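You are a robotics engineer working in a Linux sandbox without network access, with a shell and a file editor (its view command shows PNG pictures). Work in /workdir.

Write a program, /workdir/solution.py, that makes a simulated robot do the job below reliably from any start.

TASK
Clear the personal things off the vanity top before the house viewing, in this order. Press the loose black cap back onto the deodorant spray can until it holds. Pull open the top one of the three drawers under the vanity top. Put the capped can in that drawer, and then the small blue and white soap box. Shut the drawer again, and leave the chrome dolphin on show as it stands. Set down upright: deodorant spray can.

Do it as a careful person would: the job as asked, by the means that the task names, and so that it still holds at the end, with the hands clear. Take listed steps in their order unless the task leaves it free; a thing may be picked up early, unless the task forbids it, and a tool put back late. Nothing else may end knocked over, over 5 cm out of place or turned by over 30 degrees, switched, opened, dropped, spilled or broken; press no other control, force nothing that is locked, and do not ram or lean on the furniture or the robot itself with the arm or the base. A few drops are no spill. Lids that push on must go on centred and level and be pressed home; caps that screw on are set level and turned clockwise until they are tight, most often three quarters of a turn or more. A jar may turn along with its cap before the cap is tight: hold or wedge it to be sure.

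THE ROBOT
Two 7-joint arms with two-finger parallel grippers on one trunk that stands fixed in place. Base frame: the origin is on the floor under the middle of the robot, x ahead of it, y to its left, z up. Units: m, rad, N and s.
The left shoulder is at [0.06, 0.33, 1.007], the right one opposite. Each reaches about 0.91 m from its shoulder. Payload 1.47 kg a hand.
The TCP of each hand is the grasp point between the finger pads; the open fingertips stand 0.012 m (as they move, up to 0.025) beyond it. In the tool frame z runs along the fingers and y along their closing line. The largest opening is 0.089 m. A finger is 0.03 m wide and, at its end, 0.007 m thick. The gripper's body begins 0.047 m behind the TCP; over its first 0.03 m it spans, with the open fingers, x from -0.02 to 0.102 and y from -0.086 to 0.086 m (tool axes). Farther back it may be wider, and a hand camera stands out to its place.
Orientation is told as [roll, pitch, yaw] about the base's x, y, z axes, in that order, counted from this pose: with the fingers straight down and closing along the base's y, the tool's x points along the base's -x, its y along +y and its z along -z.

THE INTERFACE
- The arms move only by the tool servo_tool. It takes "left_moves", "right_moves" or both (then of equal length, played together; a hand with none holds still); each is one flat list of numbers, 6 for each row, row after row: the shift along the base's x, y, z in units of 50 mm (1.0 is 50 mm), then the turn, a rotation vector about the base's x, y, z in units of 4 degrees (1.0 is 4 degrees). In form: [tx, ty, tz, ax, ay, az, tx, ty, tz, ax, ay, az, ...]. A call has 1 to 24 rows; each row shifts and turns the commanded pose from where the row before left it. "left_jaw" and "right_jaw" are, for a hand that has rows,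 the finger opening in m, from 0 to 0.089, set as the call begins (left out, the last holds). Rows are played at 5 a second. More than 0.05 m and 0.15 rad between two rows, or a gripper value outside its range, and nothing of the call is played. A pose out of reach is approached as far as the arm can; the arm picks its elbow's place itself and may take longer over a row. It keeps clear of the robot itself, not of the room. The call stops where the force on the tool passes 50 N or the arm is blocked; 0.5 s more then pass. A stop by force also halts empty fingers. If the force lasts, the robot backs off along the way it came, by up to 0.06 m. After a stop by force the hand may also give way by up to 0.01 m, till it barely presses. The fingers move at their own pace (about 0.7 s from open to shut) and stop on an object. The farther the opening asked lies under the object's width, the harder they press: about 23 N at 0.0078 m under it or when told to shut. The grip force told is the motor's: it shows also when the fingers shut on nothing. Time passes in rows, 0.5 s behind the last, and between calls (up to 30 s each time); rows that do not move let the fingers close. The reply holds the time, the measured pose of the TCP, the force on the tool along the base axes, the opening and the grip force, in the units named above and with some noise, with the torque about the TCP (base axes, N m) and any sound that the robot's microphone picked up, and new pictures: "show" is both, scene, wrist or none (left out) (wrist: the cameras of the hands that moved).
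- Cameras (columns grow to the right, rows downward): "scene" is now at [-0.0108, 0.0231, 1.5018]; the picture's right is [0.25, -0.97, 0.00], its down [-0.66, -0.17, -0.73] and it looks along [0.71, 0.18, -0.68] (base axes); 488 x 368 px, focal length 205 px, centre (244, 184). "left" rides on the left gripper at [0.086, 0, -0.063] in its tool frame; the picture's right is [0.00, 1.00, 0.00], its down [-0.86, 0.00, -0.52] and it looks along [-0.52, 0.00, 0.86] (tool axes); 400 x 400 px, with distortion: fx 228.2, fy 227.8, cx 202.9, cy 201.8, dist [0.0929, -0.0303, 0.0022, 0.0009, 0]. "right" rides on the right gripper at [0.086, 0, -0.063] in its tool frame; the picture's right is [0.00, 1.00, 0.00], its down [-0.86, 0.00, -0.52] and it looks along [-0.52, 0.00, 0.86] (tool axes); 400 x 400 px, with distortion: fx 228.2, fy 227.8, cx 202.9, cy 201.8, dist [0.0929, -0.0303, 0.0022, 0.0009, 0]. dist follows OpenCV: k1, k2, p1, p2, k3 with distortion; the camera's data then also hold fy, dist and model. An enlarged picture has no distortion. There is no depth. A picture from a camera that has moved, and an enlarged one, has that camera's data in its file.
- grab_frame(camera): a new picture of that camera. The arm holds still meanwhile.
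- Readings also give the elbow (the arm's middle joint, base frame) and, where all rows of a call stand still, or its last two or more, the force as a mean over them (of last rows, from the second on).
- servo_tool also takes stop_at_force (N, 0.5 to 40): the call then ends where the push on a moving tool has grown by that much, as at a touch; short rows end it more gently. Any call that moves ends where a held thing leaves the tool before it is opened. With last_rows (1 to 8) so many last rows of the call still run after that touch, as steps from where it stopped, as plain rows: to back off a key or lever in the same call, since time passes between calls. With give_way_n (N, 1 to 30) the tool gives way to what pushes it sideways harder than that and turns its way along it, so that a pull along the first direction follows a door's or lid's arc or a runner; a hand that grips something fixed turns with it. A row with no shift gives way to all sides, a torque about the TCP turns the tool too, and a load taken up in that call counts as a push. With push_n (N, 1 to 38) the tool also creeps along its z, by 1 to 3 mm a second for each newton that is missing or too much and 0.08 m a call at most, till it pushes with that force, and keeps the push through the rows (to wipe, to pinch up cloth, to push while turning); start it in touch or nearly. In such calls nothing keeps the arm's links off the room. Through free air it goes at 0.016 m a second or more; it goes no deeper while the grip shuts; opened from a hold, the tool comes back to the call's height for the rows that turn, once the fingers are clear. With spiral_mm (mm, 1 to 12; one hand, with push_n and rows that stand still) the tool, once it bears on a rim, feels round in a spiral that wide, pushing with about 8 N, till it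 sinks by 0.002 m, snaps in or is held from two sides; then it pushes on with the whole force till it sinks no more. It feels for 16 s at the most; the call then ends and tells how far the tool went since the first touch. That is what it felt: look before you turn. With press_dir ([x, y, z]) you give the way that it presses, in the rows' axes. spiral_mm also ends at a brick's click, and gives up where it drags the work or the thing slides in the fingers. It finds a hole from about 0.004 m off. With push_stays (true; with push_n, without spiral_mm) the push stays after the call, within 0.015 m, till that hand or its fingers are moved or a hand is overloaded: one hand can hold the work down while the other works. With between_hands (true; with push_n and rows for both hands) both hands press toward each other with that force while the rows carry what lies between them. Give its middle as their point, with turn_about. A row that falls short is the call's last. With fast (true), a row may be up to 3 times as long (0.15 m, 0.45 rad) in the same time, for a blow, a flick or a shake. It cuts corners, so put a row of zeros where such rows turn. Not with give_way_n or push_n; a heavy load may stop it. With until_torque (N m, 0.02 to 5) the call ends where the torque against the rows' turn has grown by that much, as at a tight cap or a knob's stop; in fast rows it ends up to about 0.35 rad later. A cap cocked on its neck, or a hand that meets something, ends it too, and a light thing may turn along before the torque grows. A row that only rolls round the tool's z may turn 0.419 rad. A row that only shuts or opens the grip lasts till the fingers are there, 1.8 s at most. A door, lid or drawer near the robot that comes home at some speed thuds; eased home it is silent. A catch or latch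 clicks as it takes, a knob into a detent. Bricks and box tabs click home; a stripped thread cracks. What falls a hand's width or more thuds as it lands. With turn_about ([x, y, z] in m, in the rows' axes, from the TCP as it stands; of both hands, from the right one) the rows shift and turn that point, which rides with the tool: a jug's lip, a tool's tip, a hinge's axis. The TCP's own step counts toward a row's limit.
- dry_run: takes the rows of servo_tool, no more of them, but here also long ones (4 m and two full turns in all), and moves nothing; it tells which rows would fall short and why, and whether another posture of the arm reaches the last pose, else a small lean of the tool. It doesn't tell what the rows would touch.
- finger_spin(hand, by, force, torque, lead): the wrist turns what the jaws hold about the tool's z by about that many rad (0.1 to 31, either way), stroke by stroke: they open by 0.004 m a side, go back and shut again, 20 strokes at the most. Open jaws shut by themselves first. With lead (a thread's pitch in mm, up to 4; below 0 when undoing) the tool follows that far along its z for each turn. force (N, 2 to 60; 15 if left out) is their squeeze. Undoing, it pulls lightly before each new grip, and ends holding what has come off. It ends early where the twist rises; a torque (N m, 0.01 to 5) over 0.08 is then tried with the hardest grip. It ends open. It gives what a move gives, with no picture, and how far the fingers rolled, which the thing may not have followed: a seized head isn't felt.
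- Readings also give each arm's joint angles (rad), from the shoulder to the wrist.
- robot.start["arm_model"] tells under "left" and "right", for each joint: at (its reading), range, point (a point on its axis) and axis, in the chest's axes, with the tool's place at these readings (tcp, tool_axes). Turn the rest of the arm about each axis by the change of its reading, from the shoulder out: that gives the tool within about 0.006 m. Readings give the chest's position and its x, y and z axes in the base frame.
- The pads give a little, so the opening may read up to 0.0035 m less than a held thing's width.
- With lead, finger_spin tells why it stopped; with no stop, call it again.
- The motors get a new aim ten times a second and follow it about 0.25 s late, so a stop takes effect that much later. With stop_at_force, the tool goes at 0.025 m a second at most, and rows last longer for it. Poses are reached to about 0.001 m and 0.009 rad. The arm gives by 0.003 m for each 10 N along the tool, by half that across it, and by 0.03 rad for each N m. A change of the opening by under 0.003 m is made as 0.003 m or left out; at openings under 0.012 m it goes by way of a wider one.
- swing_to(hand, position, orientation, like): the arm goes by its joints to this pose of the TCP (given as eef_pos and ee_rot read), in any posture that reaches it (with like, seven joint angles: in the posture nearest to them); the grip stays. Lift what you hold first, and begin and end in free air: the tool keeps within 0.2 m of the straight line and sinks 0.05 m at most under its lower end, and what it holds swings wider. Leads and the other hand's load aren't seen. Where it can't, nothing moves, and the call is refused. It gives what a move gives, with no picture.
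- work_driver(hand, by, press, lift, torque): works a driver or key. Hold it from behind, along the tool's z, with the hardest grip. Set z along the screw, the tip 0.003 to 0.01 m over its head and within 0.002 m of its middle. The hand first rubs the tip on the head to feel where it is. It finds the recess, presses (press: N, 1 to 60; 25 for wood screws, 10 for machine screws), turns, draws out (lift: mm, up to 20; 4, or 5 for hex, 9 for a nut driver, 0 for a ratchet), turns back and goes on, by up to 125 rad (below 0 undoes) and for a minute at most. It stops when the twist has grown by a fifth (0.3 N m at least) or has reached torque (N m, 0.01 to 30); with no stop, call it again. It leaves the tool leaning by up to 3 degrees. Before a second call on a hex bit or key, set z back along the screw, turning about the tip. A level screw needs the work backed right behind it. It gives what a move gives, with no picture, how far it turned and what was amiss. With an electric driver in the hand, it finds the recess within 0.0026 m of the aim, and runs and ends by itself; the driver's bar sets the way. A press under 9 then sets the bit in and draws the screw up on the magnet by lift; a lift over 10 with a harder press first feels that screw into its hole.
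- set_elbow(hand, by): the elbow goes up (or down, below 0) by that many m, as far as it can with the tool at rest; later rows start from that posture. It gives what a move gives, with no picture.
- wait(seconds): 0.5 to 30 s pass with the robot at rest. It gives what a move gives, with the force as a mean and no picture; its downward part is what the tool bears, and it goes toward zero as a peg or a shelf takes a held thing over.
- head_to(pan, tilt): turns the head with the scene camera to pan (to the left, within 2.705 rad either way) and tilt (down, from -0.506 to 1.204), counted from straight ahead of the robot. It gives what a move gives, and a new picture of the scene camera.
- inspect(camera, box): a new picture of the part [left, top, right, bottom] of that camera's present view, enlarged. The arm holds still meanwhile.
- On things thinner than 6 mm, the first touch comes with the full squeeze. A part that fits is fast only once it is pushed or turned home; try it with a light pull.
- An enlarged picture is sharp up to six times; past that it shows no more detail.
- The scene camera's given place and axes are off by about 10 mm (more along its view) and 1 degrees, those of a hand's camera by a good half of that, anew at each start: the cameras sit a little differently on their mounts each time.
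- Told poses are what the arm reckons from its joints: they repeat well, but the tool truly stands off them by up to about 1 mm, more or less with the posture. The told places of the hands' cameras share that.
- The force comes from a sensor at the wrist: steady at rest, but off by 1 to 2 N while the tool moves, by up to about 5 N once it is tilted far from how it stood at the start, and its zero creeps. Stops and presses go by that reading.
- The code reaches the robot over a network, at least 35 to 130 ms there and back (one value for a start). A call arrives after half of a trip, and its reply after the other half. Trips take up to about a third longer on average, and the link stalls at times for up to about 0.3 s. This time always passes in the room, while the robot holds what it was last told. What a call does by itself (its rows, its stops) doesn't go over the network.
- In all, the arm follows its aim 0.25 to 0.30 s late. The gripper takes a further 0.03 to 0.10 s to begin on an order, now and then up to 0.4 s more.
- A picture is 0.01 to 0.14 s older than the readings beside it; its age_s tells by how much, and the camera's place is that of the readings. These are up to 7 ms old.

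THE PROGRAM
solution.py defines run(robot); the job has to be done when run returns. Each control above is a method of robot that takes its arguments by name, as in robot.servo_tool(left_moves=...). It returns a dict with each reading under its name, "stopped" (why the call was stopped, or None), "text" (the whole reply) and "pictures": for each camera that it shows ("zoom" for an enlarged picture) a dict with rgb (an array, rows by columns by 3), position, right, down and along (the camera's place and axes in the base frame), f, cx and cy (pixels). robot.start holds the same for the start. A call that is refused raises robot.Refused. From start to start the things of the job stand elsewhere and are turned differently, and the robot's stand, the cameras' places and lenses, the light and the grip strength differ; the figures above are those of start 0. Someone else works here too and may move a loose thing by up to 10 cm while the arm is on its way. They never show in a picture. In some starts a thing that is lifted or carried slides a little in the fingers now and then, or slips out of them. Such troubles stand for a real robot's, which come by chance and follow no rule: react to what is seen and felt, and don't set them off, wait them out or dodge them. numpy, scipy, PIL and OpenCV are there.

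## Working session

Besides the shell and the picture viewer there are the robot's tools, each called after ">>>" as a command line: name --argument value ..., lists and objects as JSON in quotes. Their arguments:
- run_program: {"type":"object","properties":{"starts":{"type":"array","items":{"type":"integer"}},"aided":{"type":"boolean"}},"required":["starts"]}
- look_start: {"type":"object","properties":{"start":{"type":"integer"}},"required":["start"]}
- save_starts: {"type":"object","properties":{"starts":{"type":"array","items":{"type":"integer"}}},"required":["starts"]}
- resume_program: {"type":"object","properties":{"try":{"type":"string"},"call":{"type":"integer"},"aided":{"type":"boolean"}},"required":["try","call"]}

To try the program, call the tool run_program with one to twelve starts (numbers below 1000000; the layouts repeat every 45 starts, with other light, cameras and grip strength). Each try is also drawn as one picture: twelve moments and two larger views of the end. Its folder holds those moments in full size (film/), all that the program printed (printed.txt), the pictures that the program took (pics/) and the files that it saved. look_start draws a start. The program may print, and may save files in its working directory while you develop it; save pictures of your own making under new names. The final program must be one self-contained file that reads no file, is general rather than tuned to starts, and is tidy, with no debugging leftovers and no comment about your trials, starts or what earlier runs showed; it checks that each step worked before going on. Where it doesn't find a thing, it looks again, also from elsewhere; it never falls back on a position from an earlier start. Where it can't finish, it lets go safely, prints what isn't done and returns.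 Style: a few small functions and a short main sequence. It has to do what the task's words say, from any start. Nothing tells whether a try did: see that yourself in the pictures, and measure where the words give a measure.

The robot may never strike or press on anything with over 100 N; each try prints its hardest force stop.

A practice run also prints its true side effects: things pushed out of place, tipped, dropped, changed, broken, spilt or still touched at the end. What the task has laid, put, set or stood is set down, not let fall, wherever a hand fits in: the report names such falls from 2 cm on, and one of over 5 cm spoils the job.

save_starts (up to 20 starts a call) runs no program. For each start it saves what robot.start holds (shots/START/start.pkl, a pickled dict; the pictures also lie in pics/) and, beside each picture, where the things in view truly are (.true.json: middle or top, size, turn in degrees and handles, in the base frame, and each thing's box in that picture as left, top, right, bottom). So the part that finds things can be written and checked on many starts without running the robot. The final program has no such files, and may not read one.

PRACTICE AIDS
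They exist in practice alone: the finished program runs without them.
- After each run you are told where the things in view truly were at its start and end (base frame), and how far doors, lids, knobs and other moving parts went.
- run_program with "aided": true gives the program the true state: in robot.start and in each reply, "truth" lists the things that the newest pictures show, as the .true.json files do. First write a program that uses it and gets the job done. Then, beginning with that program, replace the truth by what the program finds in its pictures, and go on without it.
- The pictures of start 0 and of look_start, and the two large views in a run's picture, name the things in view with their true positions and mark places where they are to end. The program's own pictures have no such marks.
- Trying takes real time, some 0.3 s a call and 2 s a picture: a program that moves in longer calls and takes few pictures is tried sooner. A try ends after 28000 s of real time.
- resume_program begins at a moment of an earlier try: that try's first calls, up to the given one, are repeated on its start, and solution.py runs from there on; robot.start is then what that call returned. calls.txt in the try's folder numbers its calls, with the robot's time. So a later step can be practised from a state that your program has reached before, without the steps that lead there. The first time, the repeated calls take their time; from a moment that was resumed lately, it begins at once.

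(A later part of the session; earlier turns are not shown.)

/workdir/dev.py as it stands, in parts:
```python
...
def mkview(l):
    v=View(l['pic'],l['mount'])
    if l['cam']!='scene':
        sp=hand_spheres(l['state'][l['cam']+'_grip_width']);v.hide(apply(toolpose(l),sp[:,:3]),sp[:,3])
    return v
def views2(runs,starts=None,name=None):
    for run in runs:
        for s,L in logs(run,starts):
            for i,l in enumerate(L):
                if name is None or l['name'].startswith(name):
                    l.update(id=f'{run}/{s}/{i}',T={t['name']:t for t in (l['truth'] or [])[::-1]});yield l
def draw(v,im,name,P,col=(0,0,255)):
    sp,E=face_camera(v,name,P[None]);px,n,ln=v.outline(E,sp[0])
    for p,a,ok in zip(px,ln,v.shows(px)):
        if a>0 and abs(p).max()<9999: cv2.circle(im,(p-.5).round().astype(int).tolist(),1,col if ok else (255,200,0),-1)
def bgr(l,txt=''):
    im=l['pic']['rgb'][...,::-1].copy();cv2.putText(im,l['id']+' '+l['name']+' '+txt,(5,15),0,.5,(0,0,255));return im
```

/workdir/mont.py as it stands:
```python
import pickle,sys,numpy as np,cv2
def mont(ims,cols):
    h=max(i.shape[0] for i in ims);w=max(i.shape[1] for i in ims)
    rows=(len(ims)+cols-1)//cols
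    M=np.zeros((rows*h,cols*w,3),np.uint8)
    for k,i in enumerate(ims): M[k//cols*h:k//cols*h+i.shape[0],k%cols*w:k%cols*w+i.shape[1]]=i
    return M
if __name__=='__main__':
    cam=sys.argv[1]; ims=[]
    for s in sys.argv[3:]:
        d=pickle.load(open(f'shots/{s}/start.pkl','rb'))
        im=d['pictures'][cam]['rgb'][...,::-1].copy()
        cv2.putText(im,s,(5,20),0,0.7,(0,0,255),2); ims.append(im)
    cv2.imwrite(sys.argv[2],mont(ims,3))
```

```bash
cd /workdir && cat x3.py; cat resume_tail.py; cat mm.py; cat dev.py; echo; cat runs/030_start0/notes.txt | cut -c1-170
```

```text
def _seen(r,s,names):
    if SHOW: print(f' {s.body.state["t"]:.0f} #{len(LOG)-1}',can_truth(s).replace(' brushes ',' ')[:90]);SHOW.clear()
SHOW=[];wrap(Job,'look_in_drawer',_seen)
for _n in('bring','bear_on'): wrap(Hands,_n,lambda r,s,name,plan,*a,_n=_n:(print('  ',_n,((plan.poses['end']-plan.poses['touch'])[:3,3]@s.room.vanity[:3,:3]).round(2)[:2] if _n=='bear_on' else ('in' if in_drawer(plan.poses['goal']) else 'top')+' lying'*lying(plan.poses['goal']),end=''),_n=='bear_on' and SHOW.append(1)))
def _run(robot):
    J=Job(robot);n='capped can';room=J.room;rng=np.random.default_rng(int(abs(robot.start['left_eef_pos'][0])*1e4)+SEED)
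    for st in(J.find_drawers,J.cap_can,J.open_drawer): J.attempt(st)
    J.look_in_drawer([n])
    for trial in range(COUNT):
        try:
            J.survey((n,));plan=J.plan.carry(n,*drawer_spots(room,n));J.take(n,plan);J.go(plan.poses['way'][-1],.025)
            h=rng.uniform(.08,.28);P=shift(z=h)@plan.poses['place'];J.go(P);f=foot(n,plan.poses['goal'])+(0,0,h)
            J.move(shift(*f)@turn(*rng.normal(0,.09,2))@shift(*-f)@P);J.release(.075);J.rise();print(f'\ndrop {trial} h {h:.2f}',end='')
        except Failed as e: J.back_out();print('\nreal trouble',end='')
        SHOW.append(1)
        try: J.attempt(J.stow,n);print(' DONE',can_truth(J).replace(' brushes ',' '),end='')
        except Failed as e: print('NOT DONE',e);break
        try: J.bring(n,J.plan.set_aside(n,np.eye(4)))
        except Failed as e: J.back_out();J.attempt(J.stow,n);J.bring(n,J.plan.set_aside(n,np.eye(4)))

# ======== resume harness ========
def resumed(robot,RUN,START,IDX):
    now=robot.start;robot.start=pickle.load(open(f'/workdir/shots/{START}/start.pkl','rb'))
    J=Job(robot);J.body.state.update(now);room=J.room
    L=pickle.load(open(f'/workdir/runs/{RUN:03d}_start{START}/log.pkl','rb'));l=L[IDX]
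    room.vanity=l['vanity'];room.out=l['out'];room.things=dict(l['things']);room.brushes=[Solid(*b) for b in l['brushes']]
    for h in HANDS:
        M=[x['mount'] for x in L[:IDX+1] if x['cam']==h][-1];r=Rotation.from_matrix(M[:3,:3]).as_rotvec()
        J.eyes.mounts[h].append((np.r_[(M@np.linalg.inv(moved(np.r_[0,0,0,r])))[:3,3],r],np.full(6,1e6)))
    J.hand=min(HANDS,key=lambda h:-J.body.joints(h)[0]);J.pressed_home=True
    return J
def can_truth(J,T=None):
    T=T or LOG[-1]['truth'];d={t['name']:t for t in T[::-1]};D=np.linalg.inv(J.room.drawer());o=''
    if 'deodorant can' in d:
        c=apply(D,d['deodorant can']['centre']);o=f"can {c.round(3)} tilt {d['deodorant can']['tilt']}"
        if 'lid' in d: o+=f" head {np.degrees(heading(apply(D,d['lid']['centre'])-c)):.0f}"
    return o+' brushes '+' '.join(f"{apply(D,t['centre'])[:2].round(3)}/{t['yaw']:.0f}" for t in T if t['name']=='makeup brush')
# mm.py RUN cols starts(comma) idx(comma) [scale]
import sys,pickle,cv2
from mont import mont
ims=[]
for s in sys.argv[3].split(','):
    L=pickle.load(open(f'runs/{int(sys.argv[1]):03d}_start{s}/log.pkl','rb'))
    for i in (range(len(L)) if sys.argv[4]=='all' else map(int,sys.argv[4].split(','))):
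        im=L[i]['pic']['rgb'][...,::-1].copy()
        if len(sys.argv)>5: im=cv2.resize(im,None,fx=float(sys.argv[5]),fy=float(sys.argv[5]),interpolation=cv2.INTER_AREA)
        cv2.putText(im,f"{s}/{i} {L[i]['name']}",(5,15),0,0.5,(0,0,255),1); ims.append(im)
cv2.imwrite('v/a.png',mont(ims,int(sys.argv[2])))
import pickle,glob,sys,os,time,json
exec(''.join(open(f'/workdir/src/{f}.py').read() for f in('a_base','b_arm','c_room','d_plan','e_body','f_see','f_find','f_eyes','g_job')))
from mont import mont
def logs(run,starts=None):
    for f in sorted(glob.glob(f'/workdir/runs/{run:03d}_start*/log.pkl'),key=lambda f:int(f.split('start')[1].split('/')[0])):
        s=int(f.split('start')[1].split('/')[0])
        if starts is None or s in starts: yield s,pickle.load(open(f,'rb'))
def toolpose(l):
    h=l['cam'];p=shift(*l['state'][h+'_eef_pos']);p[:3,:3]=Rotation.from_euler('xyz',l['state'][h+'_ee_rot']).as_matrix();return p@DOWN
def mounts(L,n=4):
    M={}
    for l in L:
        h=l['cam']
        if h!='scene' and l['pic']['f']<245 and l['state'][h+'_grip_width']>.088 and len(M.setdefault(h,[]))<n:
            M[h].append(measure_mount(View(l['pic']),toolpose(l)))
    return {h:moved(np.average([m[0] for m in ms],0,[m[1]**-4 for m in ms])) for h,ms in M.items()},M
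def views(runs,starts=None):
    for run in runs:
        for s,L in logs(run,starts):
            f=f'/workdir/runs/{run:03d}_start{s}/mounts.pkl'
            if not os.path.exists(f): pickle.dump(mounts(L)[0],open(f,'wb'))
            M=pickle.load(open(f,'rb'))
            for i,l in enumerate(L):
                if l['cam']=='scene' or l['cam'] in M:
                    l.update(id=f'{run}/{s}/{i}',mount=M.get(l['cam'],np.eye(4)),T={t['name']:t for t in (l['truth'] or [])[::-1]});yield l
def mkview(l):
    v=View(l['pic'],l['mount'])
    if l['cam']!='scene':
        sp=hand_spheres(l['state'][l['cam']+'_grip_width']);v.hide(apply(toolpose(l),sp[:,:3]),sp[:,3])
    return v
def views2(runs,starts=None,name=None):
    for run in runs:
        for s,L in logs(run,starts):
            for i,l in enumerate(L):
                if name is None or l['name'].startswith(name):
                    l.update(id=f'{run}/{s}/{i}',T={t['name']:t for t in (l['truth'] or [])[::-1]});yield l
def draw(v,im,name,P,col=(0,0,255)):
    sp,E=face_camera(v,name,P[None]);px,n,ln=v.outline(E,sp[0])
    for p,a,ok in zip(px,ln,v.shows(px)):
        if a>0 and abs(p).max()<9999: cv2.circle(im,(p-.5).round().astype(int).tolist(),1,col if ok else (255,200,0),-1)
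def bgr(l,txt=''):
    im=l['pic']['rgb'][...,::-1].copy();cv2.putText(im,l['id']+' '+l['name']+' '+txt,(5,15),0,.5,(0,0,255));return im

32 #6 examine can -> can [ 0.209 -0.095  0.85 ] 1.0 0.75 err [-0.  0.] tilt 0
32 #7 examine soap box -> soap box [0.22  0.075 0.85 ] 1.0 0.79 err [ 0. -0.] tilt 0
32 #8 examine cap -> cap [ 0.15 -0.21  0.85] 1.0 0.85 
32 #9 examine dolphin -> dolphin [ 0.348 -0.381  0.85 ] 1.0 0.58 
32 carry cap ('right', 1.0, [0.9, 0.9])
68 #10 track cap -> cap [ 0.149 -0.211  0.85 ] 1.0 0.88 err [-0. -0.] tilt 0
71 #11 track cap -> cap [ 0.15  -0.211  0.85 ] 1.0 0.91 err [ 0. -0.] tilt 0
74 #12 track cap -> cap [ 0.15 -0.21  0.85] 1.0 0.79 err [0. 0.] tilt 0
81 #13 track can -> can [ 0.209 -0.096  0.85 ] 1.0 0.77 err [-0. -1.] tilt 0
89 lower 0.0007 [ 0.4 -0.3  0.7]
92 heard snap
92 push 17 [array([-3.8, -1.6, 17.1])]
94 #13 track can -> capped can [ 0.209 -0.096  0.85 ] 1.0 0 err [-0. -1.] tilt 0
102 #16 examine capped can -> capped can [ 0.209 -0.095  0.85 ] 1.0 0.83 err [-0.  0.] tilt 0
102 #17 examine soap box -> soap box [0.219 0.075 0.85 ] 1.0 0.8 err [-1. -0.] tilt 0
102 #18 examine dolphin -> dolphin [ 0.345 -0.38   0.85 ] 1.0 0.55 
102 slide 0.275 ('right', 0.5, [-0.75])
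151 out 0.2728
193 #22 examine capped can -> capped can [ 0.209 -0.095  0.85 ] 1.0 0.83 err [-0.  0.] tilt 0
193 #23 examine soap box -> soap box [0.22  0.075 0.85 ] 1.0 0.8 err [-0. -0.] tilt 0
193 #24 examine dolphin -> dolphin [ 0.347 -0.381  0.85 ] 1.0 0.56 
193 carry capped can ('right', 2.3, [0.7, 0.7])
229 #25 track capped can -> capped can [ 0.209 -0.096  0.85 ] 1.0 0.87 err [-0. -1.] tilt 0
233 #26 track capped can -> capped can [ 0.209 -0.096  0.85 ] 1.0 0.95 err [-0. -0.] tilt 0
236 #27 track capped can -> capped can [ 0.21  -0.095  0.85 ] 1.0 0.86 err [1. 0.] tilt 0
251 heard thud
269 #29 examine capped can -> capped can [-0.16  -0.097  0.596] 1.0 0.82 err [-3.  2.] tilt 0
283 #30 examine capped can -> capped can [-0.157 -0.098  0.596] 1.0 0.8 err [-1.  1.] tilt 0
283 carry capped can ('left', 1.7, [0.5, 0.5])
297 #31 track capped can -> capped can [-0.157 -0.1    0.596] 1.0 0.9 err [-0. -1.] tilt 0
300 #32 track capped can -> capped can [-0.157 -0.1    0.596] 1.0 0.94 err [-1. -1.] tilt 0
304 #33 track capped can -> capped can [-0.158 -0.1    0.596] 1.0 0.74 err [-1. -1.] tilt 0
322 lower 0.0002 [ 0.2 -0.4  0.2]
324 #33 track capped can -> capped can [0.06 0.18 0.85] 1.0 0.74 err [217. 279.] tilt 0
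342 #36 examine capped can -> capped can [0.061 0.18  0.85 ] 1.0 0.74 err [1. 1.] tilt 0
342 #37 examine soap box -> soap box [0.22  0.076 0.85 ] 1.0 0.79 err [ 0. -0.] tilt 0
342 #38 examine dolphin -> dolphin [ 0.348 -0.381  0.85 ] 1.0 0.56 
342 carry capped can ('left', 2.0, [0.5, 0.5])
390 #39 track capped can -> capped can [0.061 0.179 0.85 ] 1.0 0.92 err [-0. -0.] tilt 0
394 #40 track capped can -> capped can [0.06  0.179 0.85 ] 1.0 0.96 err [-0. -0.] tilt 0
397 #41 track capped can -> capped can [0.061 0.178 0.85 ] 1.0 0.76 err [-0. -1.] tilt 0
409 heard thud
417 #43 examine capped can -> capped can [-0.175  0.009  0.598] 0.0 0.83 err [-4.  7.] tilt 90
439 #44 examine capped can -> capped can [-0.171  0.006  0.596] -0.0 0.8 err [0. 4.] tilt 90
439 carry capped can None
439 carry capped can None
439 carry capped can None
439 drag capped can ('left', 8.5, [0.0])
467 #45 track capped can -> capped can [-0.174  0.013  0.591] 0.0 0.78 err [-3. 11.] tilt 90
477 lower 0.0029 [-0.3  0.   2.9]
482 push 5 [array([-0.5, -1.7,  4.1])]
483 push 5 [array([-0.6, -1.7,  4. ])]
496 #47 examine capped can -> capped can [-0.133  0.084  0.596] -0.0 0.67 err [-3.  6.] tilt 90
522 #48 examine capped can -> capped can [-0.129  0.083  0.595] -0.0 0.76 err [1. 4.] tilt 90
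522 carry capped can ('left', 3.9, [0.08, -1.5])
549 #49 track capped can -> capped can [-0.131  0.085  0.595] 0.0 0.73 err [-1.  7.] tilt 90
553 #50 track capped can -> capped can [-0.13   0.086  0.595] -0.0 0.76 err [-0.  8.] tilt 90
557 FAILED the capped can is no longer where it was
572 #53 examine capped can -> capped can [-0.13   0.088  0.585] 0.0 0.67 err [-0. 10.] tilt 90
572 carry capped can None
572 carry capped can None
572 carry capped can None
572 drag capped can ('right', 17.0, [0.3])
622 #54 track capped can -> capped can [-0.129  0.085  0.582] -0.1 0.71 err [1. 7.] tilt 90
633 lower 0.0062 [0.  0.  6.2]
636 push 5 [array([-0.5,  0.6,  4.4])]
661 #56 examine capped can -> capped can [-0.147  0.07   0.597] -0.0 0.77 err [-3.  6.] tilt 90
683 #57 examine capped can -> capped can [-0.144  0.067  0.596] -0.0 0.77 err [-0.  3.] tilt 90
683 carry capped can ('left', 4.2, [0.08, -1.5])
709 #58 track capped can -> capped can [-0.145  0.07   0.596] -0.0 0.77 err [-1.  6.] tilt 90
713 #59 track capped can -> capped can [-0.145  0.073  0.59 ] -0.1 0.73 err [-1.  9.] tilt 90
717 FAILED stopped in row 8 (left hand): the force on the tool changed by as much as was asked; the commanded pose now lies on the row's line, as far along as the tool go
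730 #61 examine capped can -> capped can [-0.147  0.07   0.597] -0.0 0.75 err [-3.  6.] tilt 90
730 carry capped can ('left', 4.2, [0.08, -1.5])
751 #62 track capped can -> capped can [-0.145  0.07   0.596] -0.0 0.78 err [-1.  6.] tilt 90
755 #63 track capped can -> capped can [-0.145  0.073  0.59 ] -0.1 0.74 err [-1.  9.] tilt 90
759 FAILED stopped in row 8 (left hand): the force on the tool changed by as much as was asked; the commanded pose now lies on the row's line, as far along as the tool go
773 #65 examine capped can -> capped can [-0.147  0.07   0.597] -0.0 0.71 err [-3.  6.] tilt 90
773 carry capped can ('left', 4.5, [0.08, -1.5])
797 #66 track capped can -> capped can [-0.145  0.069  0.597] -0.0 0.72 err [-1.  5.] tilt 90
801 #67 track capped can -> capped can [-0.145  0.073  0.59 ] -0.1 0.72 err [-1.  9.] tilt 90
806 FAILED the capped can is no longer where it was
821 #70 examine capped can -> capped can [-0.147  0.07   0.597] -0.0 0.77 err [-3.  6.] tilt 90
821 carry capped can ('left', 4.5, [0.08, -1.5])
839 #71 track capped can -> capped can [-0.145  0.07   0.596] -0.0 0.73 err [-1.  6.] tilt 90
843 #72 track capped can -> capped can [-0.145  0.073  0.59 ] -0.1 0.73 err [-1.  9.] tilt 90
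848 FAILED the capped can is no longer where it was
863 #75 examine capped can -> capped can [-0.147  0.07   0.597] -0.0 0.79 err [-3.  6.] tilt 90
863 carry capped can ('left', 4.5, [0.08, -1.5])
881 #76 track capped can -> capped can [-0.145  0.07   0.595] -0.0 0.72 err [-1.  6.] tilt 90
884 #77 track capped can -> capped can [-0.145  0.073  0.59 ] -0.1 0.71 err [-1.  9.] tilt 90
890 FAILED the capped can is no longer where it was
904 #80 examine capped can -> capped can [-0.147  0.069  0.597] -0.0 0.78 err [-3.  5.] tilt 90
904 carry capped can ('left', 4.5, [0.08, -1.5])
922 #81 track capped can -> capped can [-0.145  0.07   0.596] -0.0 0.74 err [-1.  6.] tilt 90
926 #82 track capped can -> capped can [-0.145  0.073  0.59 ] -0.1 0.71 err [-1.  9.] tilt 90
932 FAILED the capped can is no longer where it was
946 #85 examine capped can -> capped can [-0.147  0.07   0.597] -0.0 0.77 err [-3.  6.] tilt 90
946 carry capped can ('left', 4.5, [0.08, -1.5])
964 #86 track capped can -> capped can [-0.145  0.07   0.595] -0.0 0.73 err [-1.  6.] tilt 90
968 #87 track capped can -> capped can [-0.145  0.073  0.59 ] -0.1 0.72 err [-1.  9.] tilt 90
973 FAILED the capped can is no longer where it was
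981 FAILED the capped can is no longer where it was
```

```bash
cd /workdir && export OMP_NUM_THREADS=1 OPENBLAS_NUM_THREADS=1 && cat > t16.py <<'E'
# t16.py RUN START idx,idx : draw the believed pose (red) over the pictures
from dev import *
run,s=int(sys.argv[1]),int(sys.argv[2]);idx=list(map(int,sys.argv[3].split(',')))
L=list(views2([run],[s]));ims=[]
for i in idx:
    l=L[i];v=mkview(l);im=bgr(l)
    for n,P in l['things'].items():
        if n in('capped can',): draw(v,im,n,P)
    for n,sc,P in l.get('scores',[])[:1]: draw(v,im,n,P,(0,255,0)); cv2.putText(im,str(sc),(5,35),0,.5,(0,255,0))
    ims.append(im)
cv2.imwrite('v/a.png',mont(ims,int(sys.argv[4]) if len(sys.argv)>4 else 3))
E
python t16.py 30 0 48,49,50,51,57,58,59,67,68
```

```text
(no output)
```

View /workdir/v/a.png

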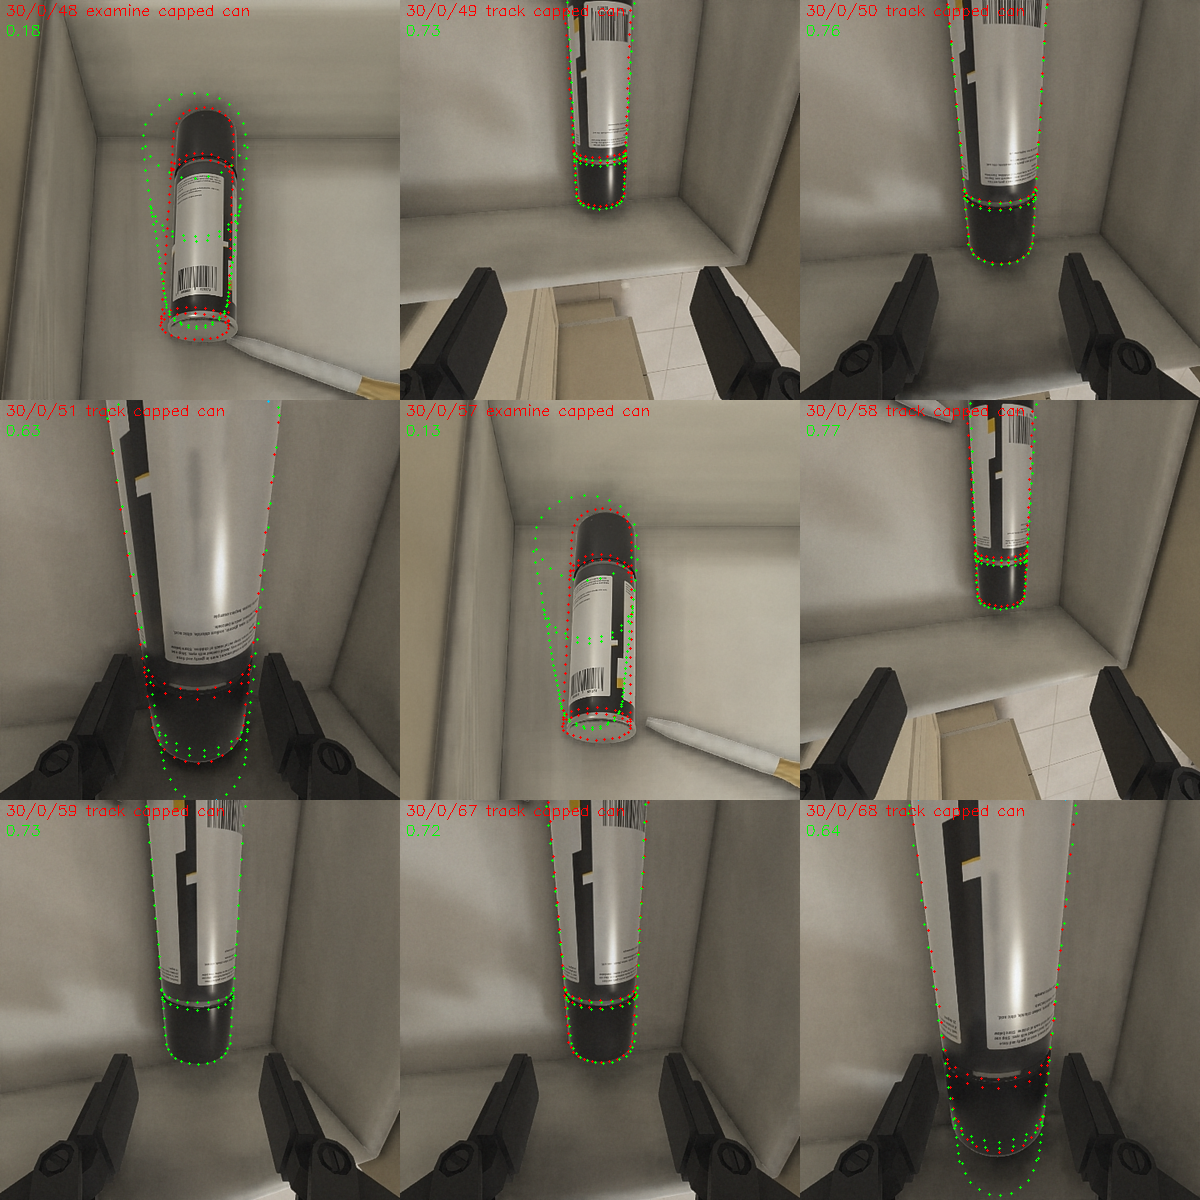

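```bash
cd /workdir && export OMP_NUM_THREADS=1 OPENBLAS_NUM_THREADS=1 && cat runs/030_start13/notes.txt | cut -c1-150 | sed -n 20,110p; cat runs/030_start*/printed.txt | cut -c1-200; python mm.py 30 4 0,13 19,28,42,46
```

```text
204 #23 examine soap box -> soap box [0.186 0.132 0.85 ] 1.0 0.79 err [-3.  3.] tilt 0
204 #24 examine dolphin -> dolphin [ 0.236 -0.284  0.85 ] 1.0 0.53 
204 carry capped can ('left', 1.9, [0.5, 0.5])
254 #25 track capped can -> capped can [ 0.076 -0.087  0.85 ] 1.0 0.95 err [1. 2.] tilt 0
257 #26 track capped can -> capped can [ 0.076 -0.089  0.85 ] 1.0 0.91 err [2. 2.] tilt 0
261 #27 track capped can -> capped can [ 0.075 -0.09   0.85 ] 1.0 0.73 err [2. 0.] tilt 0
272 heard thud
294 #29 examine capped can -> capped can [-0.017 -0.133  0.594] 0.0 0.73 err [1. 7.] tilt 90
311 #30 examine capped can -> capped can [-0.015 -0.138  0.594] -0.0 0.72 err [6. 5.] tilt 90
311 carry capped can None
311 carry capped can None
311 carry capped can None
311 drag capped can ('right', 100.0, [0.0])
332 #31 track capped can -> capped can [-0.018 -0.138  0.594] 0.0 0.78 err [4. 3.] tilt 90
341 lower -0.0008 [ 0.   0.  -0.8]
345 push 5 [array([3.3, 1.6, 4.7])]
357 #33 examine capped can -> capped can [-0.037 -0.142  0.595] 0.0 0.75 err [2. 6.] tilt 90
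373 #34 examine capped can -> capped can [-0.035 -0.144  0.593] 0.0 0.77 err [4. 6.] tilt 90
373 carry capped can None
373 carry capped can None
373 carry capped can None
373 drag capped can ('right', 85.8, [-0.0])
389 #35 track capped can -> capped can [-0.034 -0.144  0.593] 0.0 0.8 err [4. 6.] tilt 90
399 lower -0.0002 [-0.2 -0.6 -0.2]
405 push 5 [array([2.2, 1.5, 4.1])]
406 push 5 [array([0.9, 1. , 4.6])]
419 #37 examine capped can -> capped can [-0.117 -0.146  0.598] -0.0 0.81 err [-0.  6.] tilt 90
432 #38 examine capped can -> capped can [-0.115 -0.148  0.596] -0.0 0.81 err [3. 6.] tilt 90
432 carry capped can None
432 carry capped can None
432 carry capped can None
432 drag capped can ('left', 21.6, [0.0])
470 lower -0.0027 [ 0.2 -0.1 -2.7]
475 push 5 [array([-1. ,  0. , -1.5])]
496 #41 examine capped can -> capped can [-0.115 -0.137  0.598] -0.0 0.79 err [0. 6.] tilt 90
508 #42 examine capped can -> capped can [-0.113 -0.139  0.595] -0.0 0.82 err [3. 6.] tilt 90
508 carry capped can None
508 carry capped can ('right', 4.8, [-0.07, 1.5])
551 lower 0.0143 [ 0.5 -0.3 14.3]
553 #45 track capped can -> capped can [0.06 0.06 0.85] 1.0 0 err [-16. 269.] tilt 90
572 #49 examine capped can -> capped can [0.062 0.059 0.85 ] 1.0 0.77 err [-2.  1.] tilt 0
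572 #50 examine soap box -> soap box [0.185 0.131 0.85 ] 1.0 0.59 err [-2.  2.] tilt 0
572 #51 examine dolphin -> dolphin [ 0.233 -0.284  0.85 ] 1.0 0.56 
572 carry capped can ('left', 2.0, [0.25, 0.25])
621 #52 track capped can -> capped can [0.064 0.057 0.85 ] 1.0 0.89 err [1. 2.] tilt 0
624 #53 track capped can -> capped can [0.064 0.057 0.85 ] 1.0 0.85 err [1. 2.] tilt 0
628 #54 track capped can -> capped can [0.064 0.058 0.85 ] 1.0 0.73 err [1. 2.] tilt 0
650 lower 0.0003 [-0.3  0.6  0.3]
652 #54 track capped can -> capped can [-0.15  -0.105  0.596] 1.0 0.73 err [ -35. -264.] tilt 0
679 #56 examine capped can -> capped can [-0.153 -0.101  0.596] 1.0 0.76 err [-3.  0.] tilt 0
679 carry capped can ('left', 1.7, [0.25, 0.25])
706 #57 track capped can -> capped can [-0.149 -0.104  0.596] 1.0 0.9 err [2. 1.] tilt 0
709 #58 track capped can -> capped can [-0.149 -0.105  0.596] 1.0 0.83 err [2. 1.] tilt 0
712 #59 track capped can -> capped can [-0.148 -0.104  0.596] 1.0 0.72 err [2. 2.] tilt 0
730 lower 0.0016 [ 0.2 -0.5  1.6]
731 #59 track capped can -> capped can [0.06 0.06 0.85] 1.0 0.72 err [ 33. 265.] tilt 0
747 #62 examine capped can -> capped can [0.059 0.061 0.85 ] 1.0 0.77 err [-1.  1.] tilt 0
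747 #63 examine soap box -> soap box [0.185 0.131 0.85 ] 1.0 0.58 err [-2.  1.] tilt 0
747 #64 examine dolphin -> dolphin [ 0.234 -0.283  0.85 ] 1.0 0.54 
747 carry capped can ('left', 1.8, [0.25, 0.25])
796 #65 track capped can -> capped can [0.061 0.06  0.85 ] 1.0 0.89 err [1. 1.] tilt 0
800 #66 track capped can -> capped can [0.061 0.06  0.85 ] 1.0 0.84 err [1. 1.] tilt 0
803 #67 track capped can -> capped can [0.062 0.06  0.85 ] 1.0 0.74 err [1. 2.] tilt 0
814 heard thud, thud
817 REACH left hand out of reach, approached as far as the arm can row 8 (row 8: the arm is stretched; short by 0.02 m and 0.0 rad)
818 REACH left hand out of reach, approached as far as the arm can row 1 (row 1: the arm is stretched; short by 0.022 m and 0.0 rad)
839 #69 examine capped can -> capped can [-0.186  0.009  0.596] -0.0 0.82 err [-7.  5.] tilt 90
851 #70 examine capped can -> capped can [-0.184  0.007  0.596] -0.0 0.77 err [-4.  4.] tilt 90
851 carry capped can None
851 carry capped can None
851 carry capped can None
851 drag capped can ('left', 8.3, [-0.5])
877 #71 track capped can -> capped can [-0.182  0.005  0.595] -0.0 0.87 err [-2.  5.] tilt 90
887 lower -0.0019 [ 0.3 -0.1 -1.9]
892 push 5 [array([-0.4, -1.6,  4.1])]
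894 push 5 [array([-0.7, -0.7,  3.1])]
918 #73 examine capped can -> capped can [-0.152  0.08   0.596] -0.0 0.77 err [-5.  5.] tilt 90
929 #74 examine capped can -> capped can [-0.151  0.079  0.595] -0.0 0.75 err [-4.  5.] tilt 90
929 carry capped can ('right', 4.2, [-0.07, 1.5])
946 FAILED the capped can is no longer where it was
956 #77 examine capped can -> capped can [-0.152  0.08   0.596] -0.0 0.77 err [-6.  5.] tilt 90
956 carry capped can ('right', 4.3, [-0.08, 1.5])
972 FAILED the capped can is no longer where it was
981 #80 examine capped can -> capped can [-0.152  0.081  0.596] 0.0 0.77 err [-6.  6.] tilt 90
981 carry capped can ('right', 4.3, [-0.07, 1.5])
998 FAILED the capped can is no longer where it was
1007 #83 examine capped can -> capped can [-0.152  0.081  0.596] 0.0 0.77 err [-6.  6.] tilt 90
1007 carry capped can ('right', 4.3, [-0.07, 1.5])
1024 FAILED the capped can is no longer where it was
1034 #86 examine capped can -> capped can [-0.152  0.081  0.596] 0.0 0.77 err [-6.  6.] tilt 90
1034 carry capped can ('right', 4.3, [-0.07, 1.5])

drop 0 h 0.12 283 #30 can [ 0.116 -0.099  0.673] tilt 0 head 0 [ 0.205 -0.043]/-2 [ 0.293 -0.127]/-6
 DONE can [ 0.116 -0.099  0.673] tilt 0 head 0 [ 0.205 -0.043]/-2 [ 0.293 -0.127]/-6   bring top
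drop 1 h 0.22 439 #44 can [0.102 0.002 0.62 ] tilt 90 head 90 [ 0.217 -0.041]/-6 [ 0.293 -0.127]/-6
   bear_on [0.04 0.08] 522 #48 can [0.143 0.078 0.62 ] tilt 90 head 89 [ 0.24 -0.03]/-22
 trouble 556.9 #51 the capped can is no longer where it was
   bear_on [-0.02 -0.02] 683 #57 can [0.129 0.064 0.62 ] tilt 90 head 89 [ 0.24 -0.03]/-22
 trouble 717.0 #59 stopped in row 8 (left hand): the force on the tool changed by as much as was asked; the commanded p
 trouble 759.0 #63 stopped in row 8 (left hand): the force on the tool changed by as much as was asked; the commanded p
 trouble 806.1 #68 the capped can is no longer where it was
 trouble 848.4 #73 the capped can is no longer where it was
 trouble 889.7 #78 the capped can is no longer where it was
 trouble 931.6 #83 the capped can is no longer where it was
 trouble 972.8 #88 the capped can is no longer where it was
 trouble 981.0 #88 the capped can is no longer where it was
NOT DONE the capped can is no longer where it was
 t 981.0 pics 89 real 814

drop 0 h 0.16 311 #30 can [ 0.247 -0.138  0.62 ] tilt 90 head -12 [ 0.202 -0.044]/43 [ 0.306 -0.078]/30
   bear_on [-0.02 -0.02] 373 #34 can [ 0.228 -0.145  0.62 ] tilt 90 head -10 [ 0.202 -0.044]/43 [ 0.306 -0.078]/30
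   bear_on [-0.08 -0.01] 432 #38 can [ 0.149 -0.151  0.62 ] tilt 90 head -7 [ 0.202 -0.044]/43 [ 0.306 -0.078]/30
   bear_on [0.01 0.04] 508 #42 can [ 0.15  -0.141  0.62 ] tilt 90 head -7 [ 0.202 -0.044]/43 [ 0.306 -0.078]/30
   bring top   bring in DONE can [ 0.119 -0.103  0.673] tilt 0 head 0    bring top
drop 1 h 0.13 851 #70 can [0.086 0.001 0.62 ] tilt 90 head 91 [ 0.202 -0.044]/43 [ 0.306 -0.078]/30
   bear_on [0.04 0.08] 929 #74 can [0.118 0.073 0.62 ] tilt 90 head 87 [ 0.21  -0.042]/40 [ 0.306 -0.078]/30
 trouble 945.8 #75 the capped can is no longer where it was
 trouble 971.7 #78 the capped can is no longer where it was
 trouble 997.5 #81 the capped can is no longer where it was
 trouble 1023.8 #84 the capped can is no longer where it was
 trouble 1050.1 #87 the capped can is no longer where it was
 trouble 1076.6 #90 the capped can is no longer where it was
 trouble 1103.1 #93 the capped can is no longer where it was
 trouble 1129.2 #96 the capped can is no longer where it was
 trouble 1134.3 #96 the capped can is no longer where it was
NOT DONE the capped can is no longer where it was
 t 1134.3 pics 97 real 970
```

View /workdir/v/a.png

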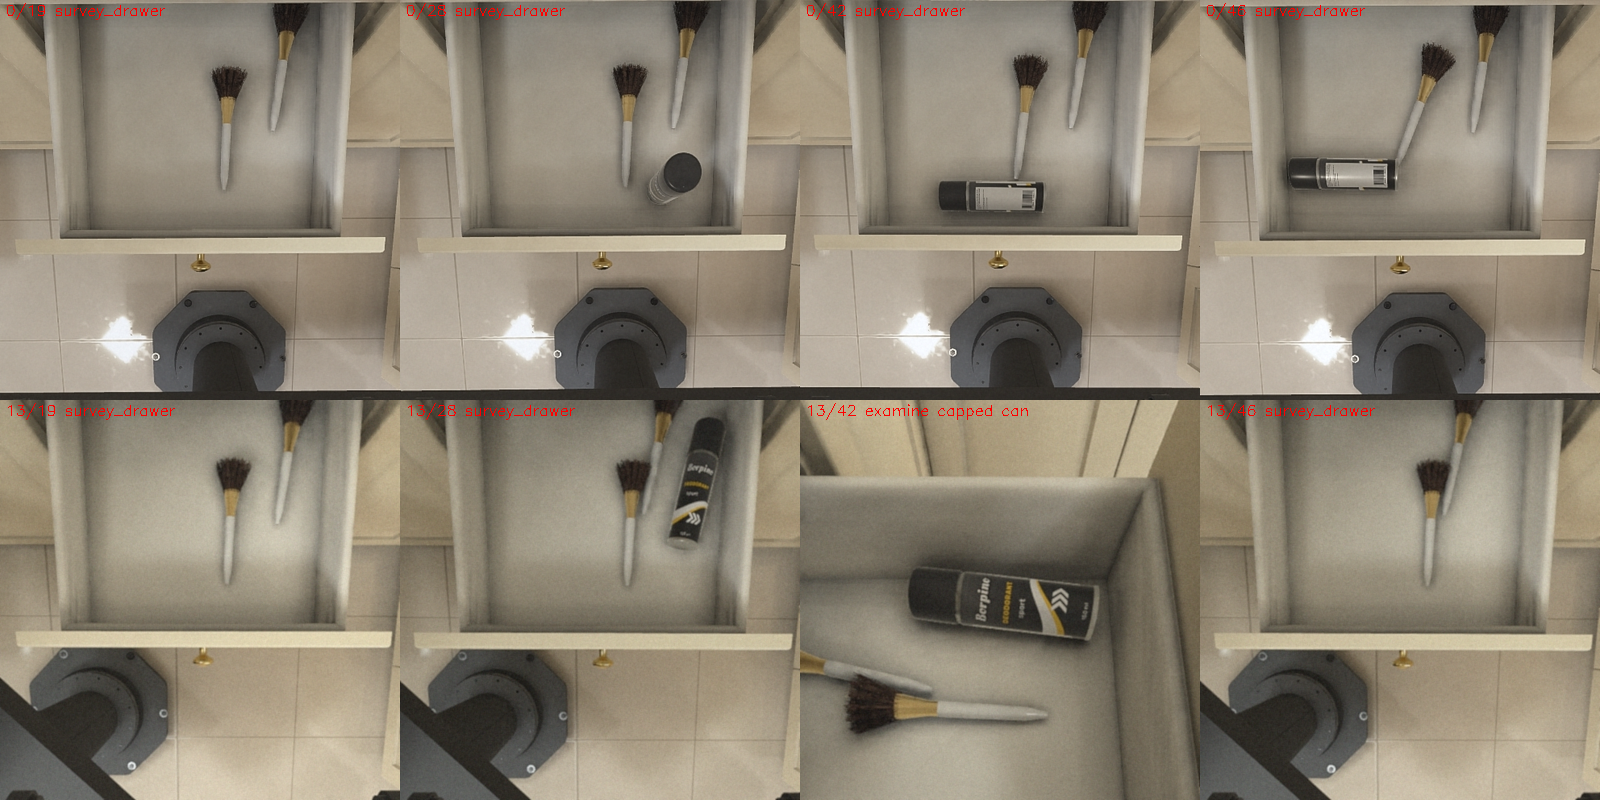

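```bash
cd /workdir && export OMP_NUM_THREADS=1 OPENBLAS_NUM_THREADS=1 && python t16.py 30 13 74,75,78,39,43,44,45,71,73
```

```text
(no output)
```

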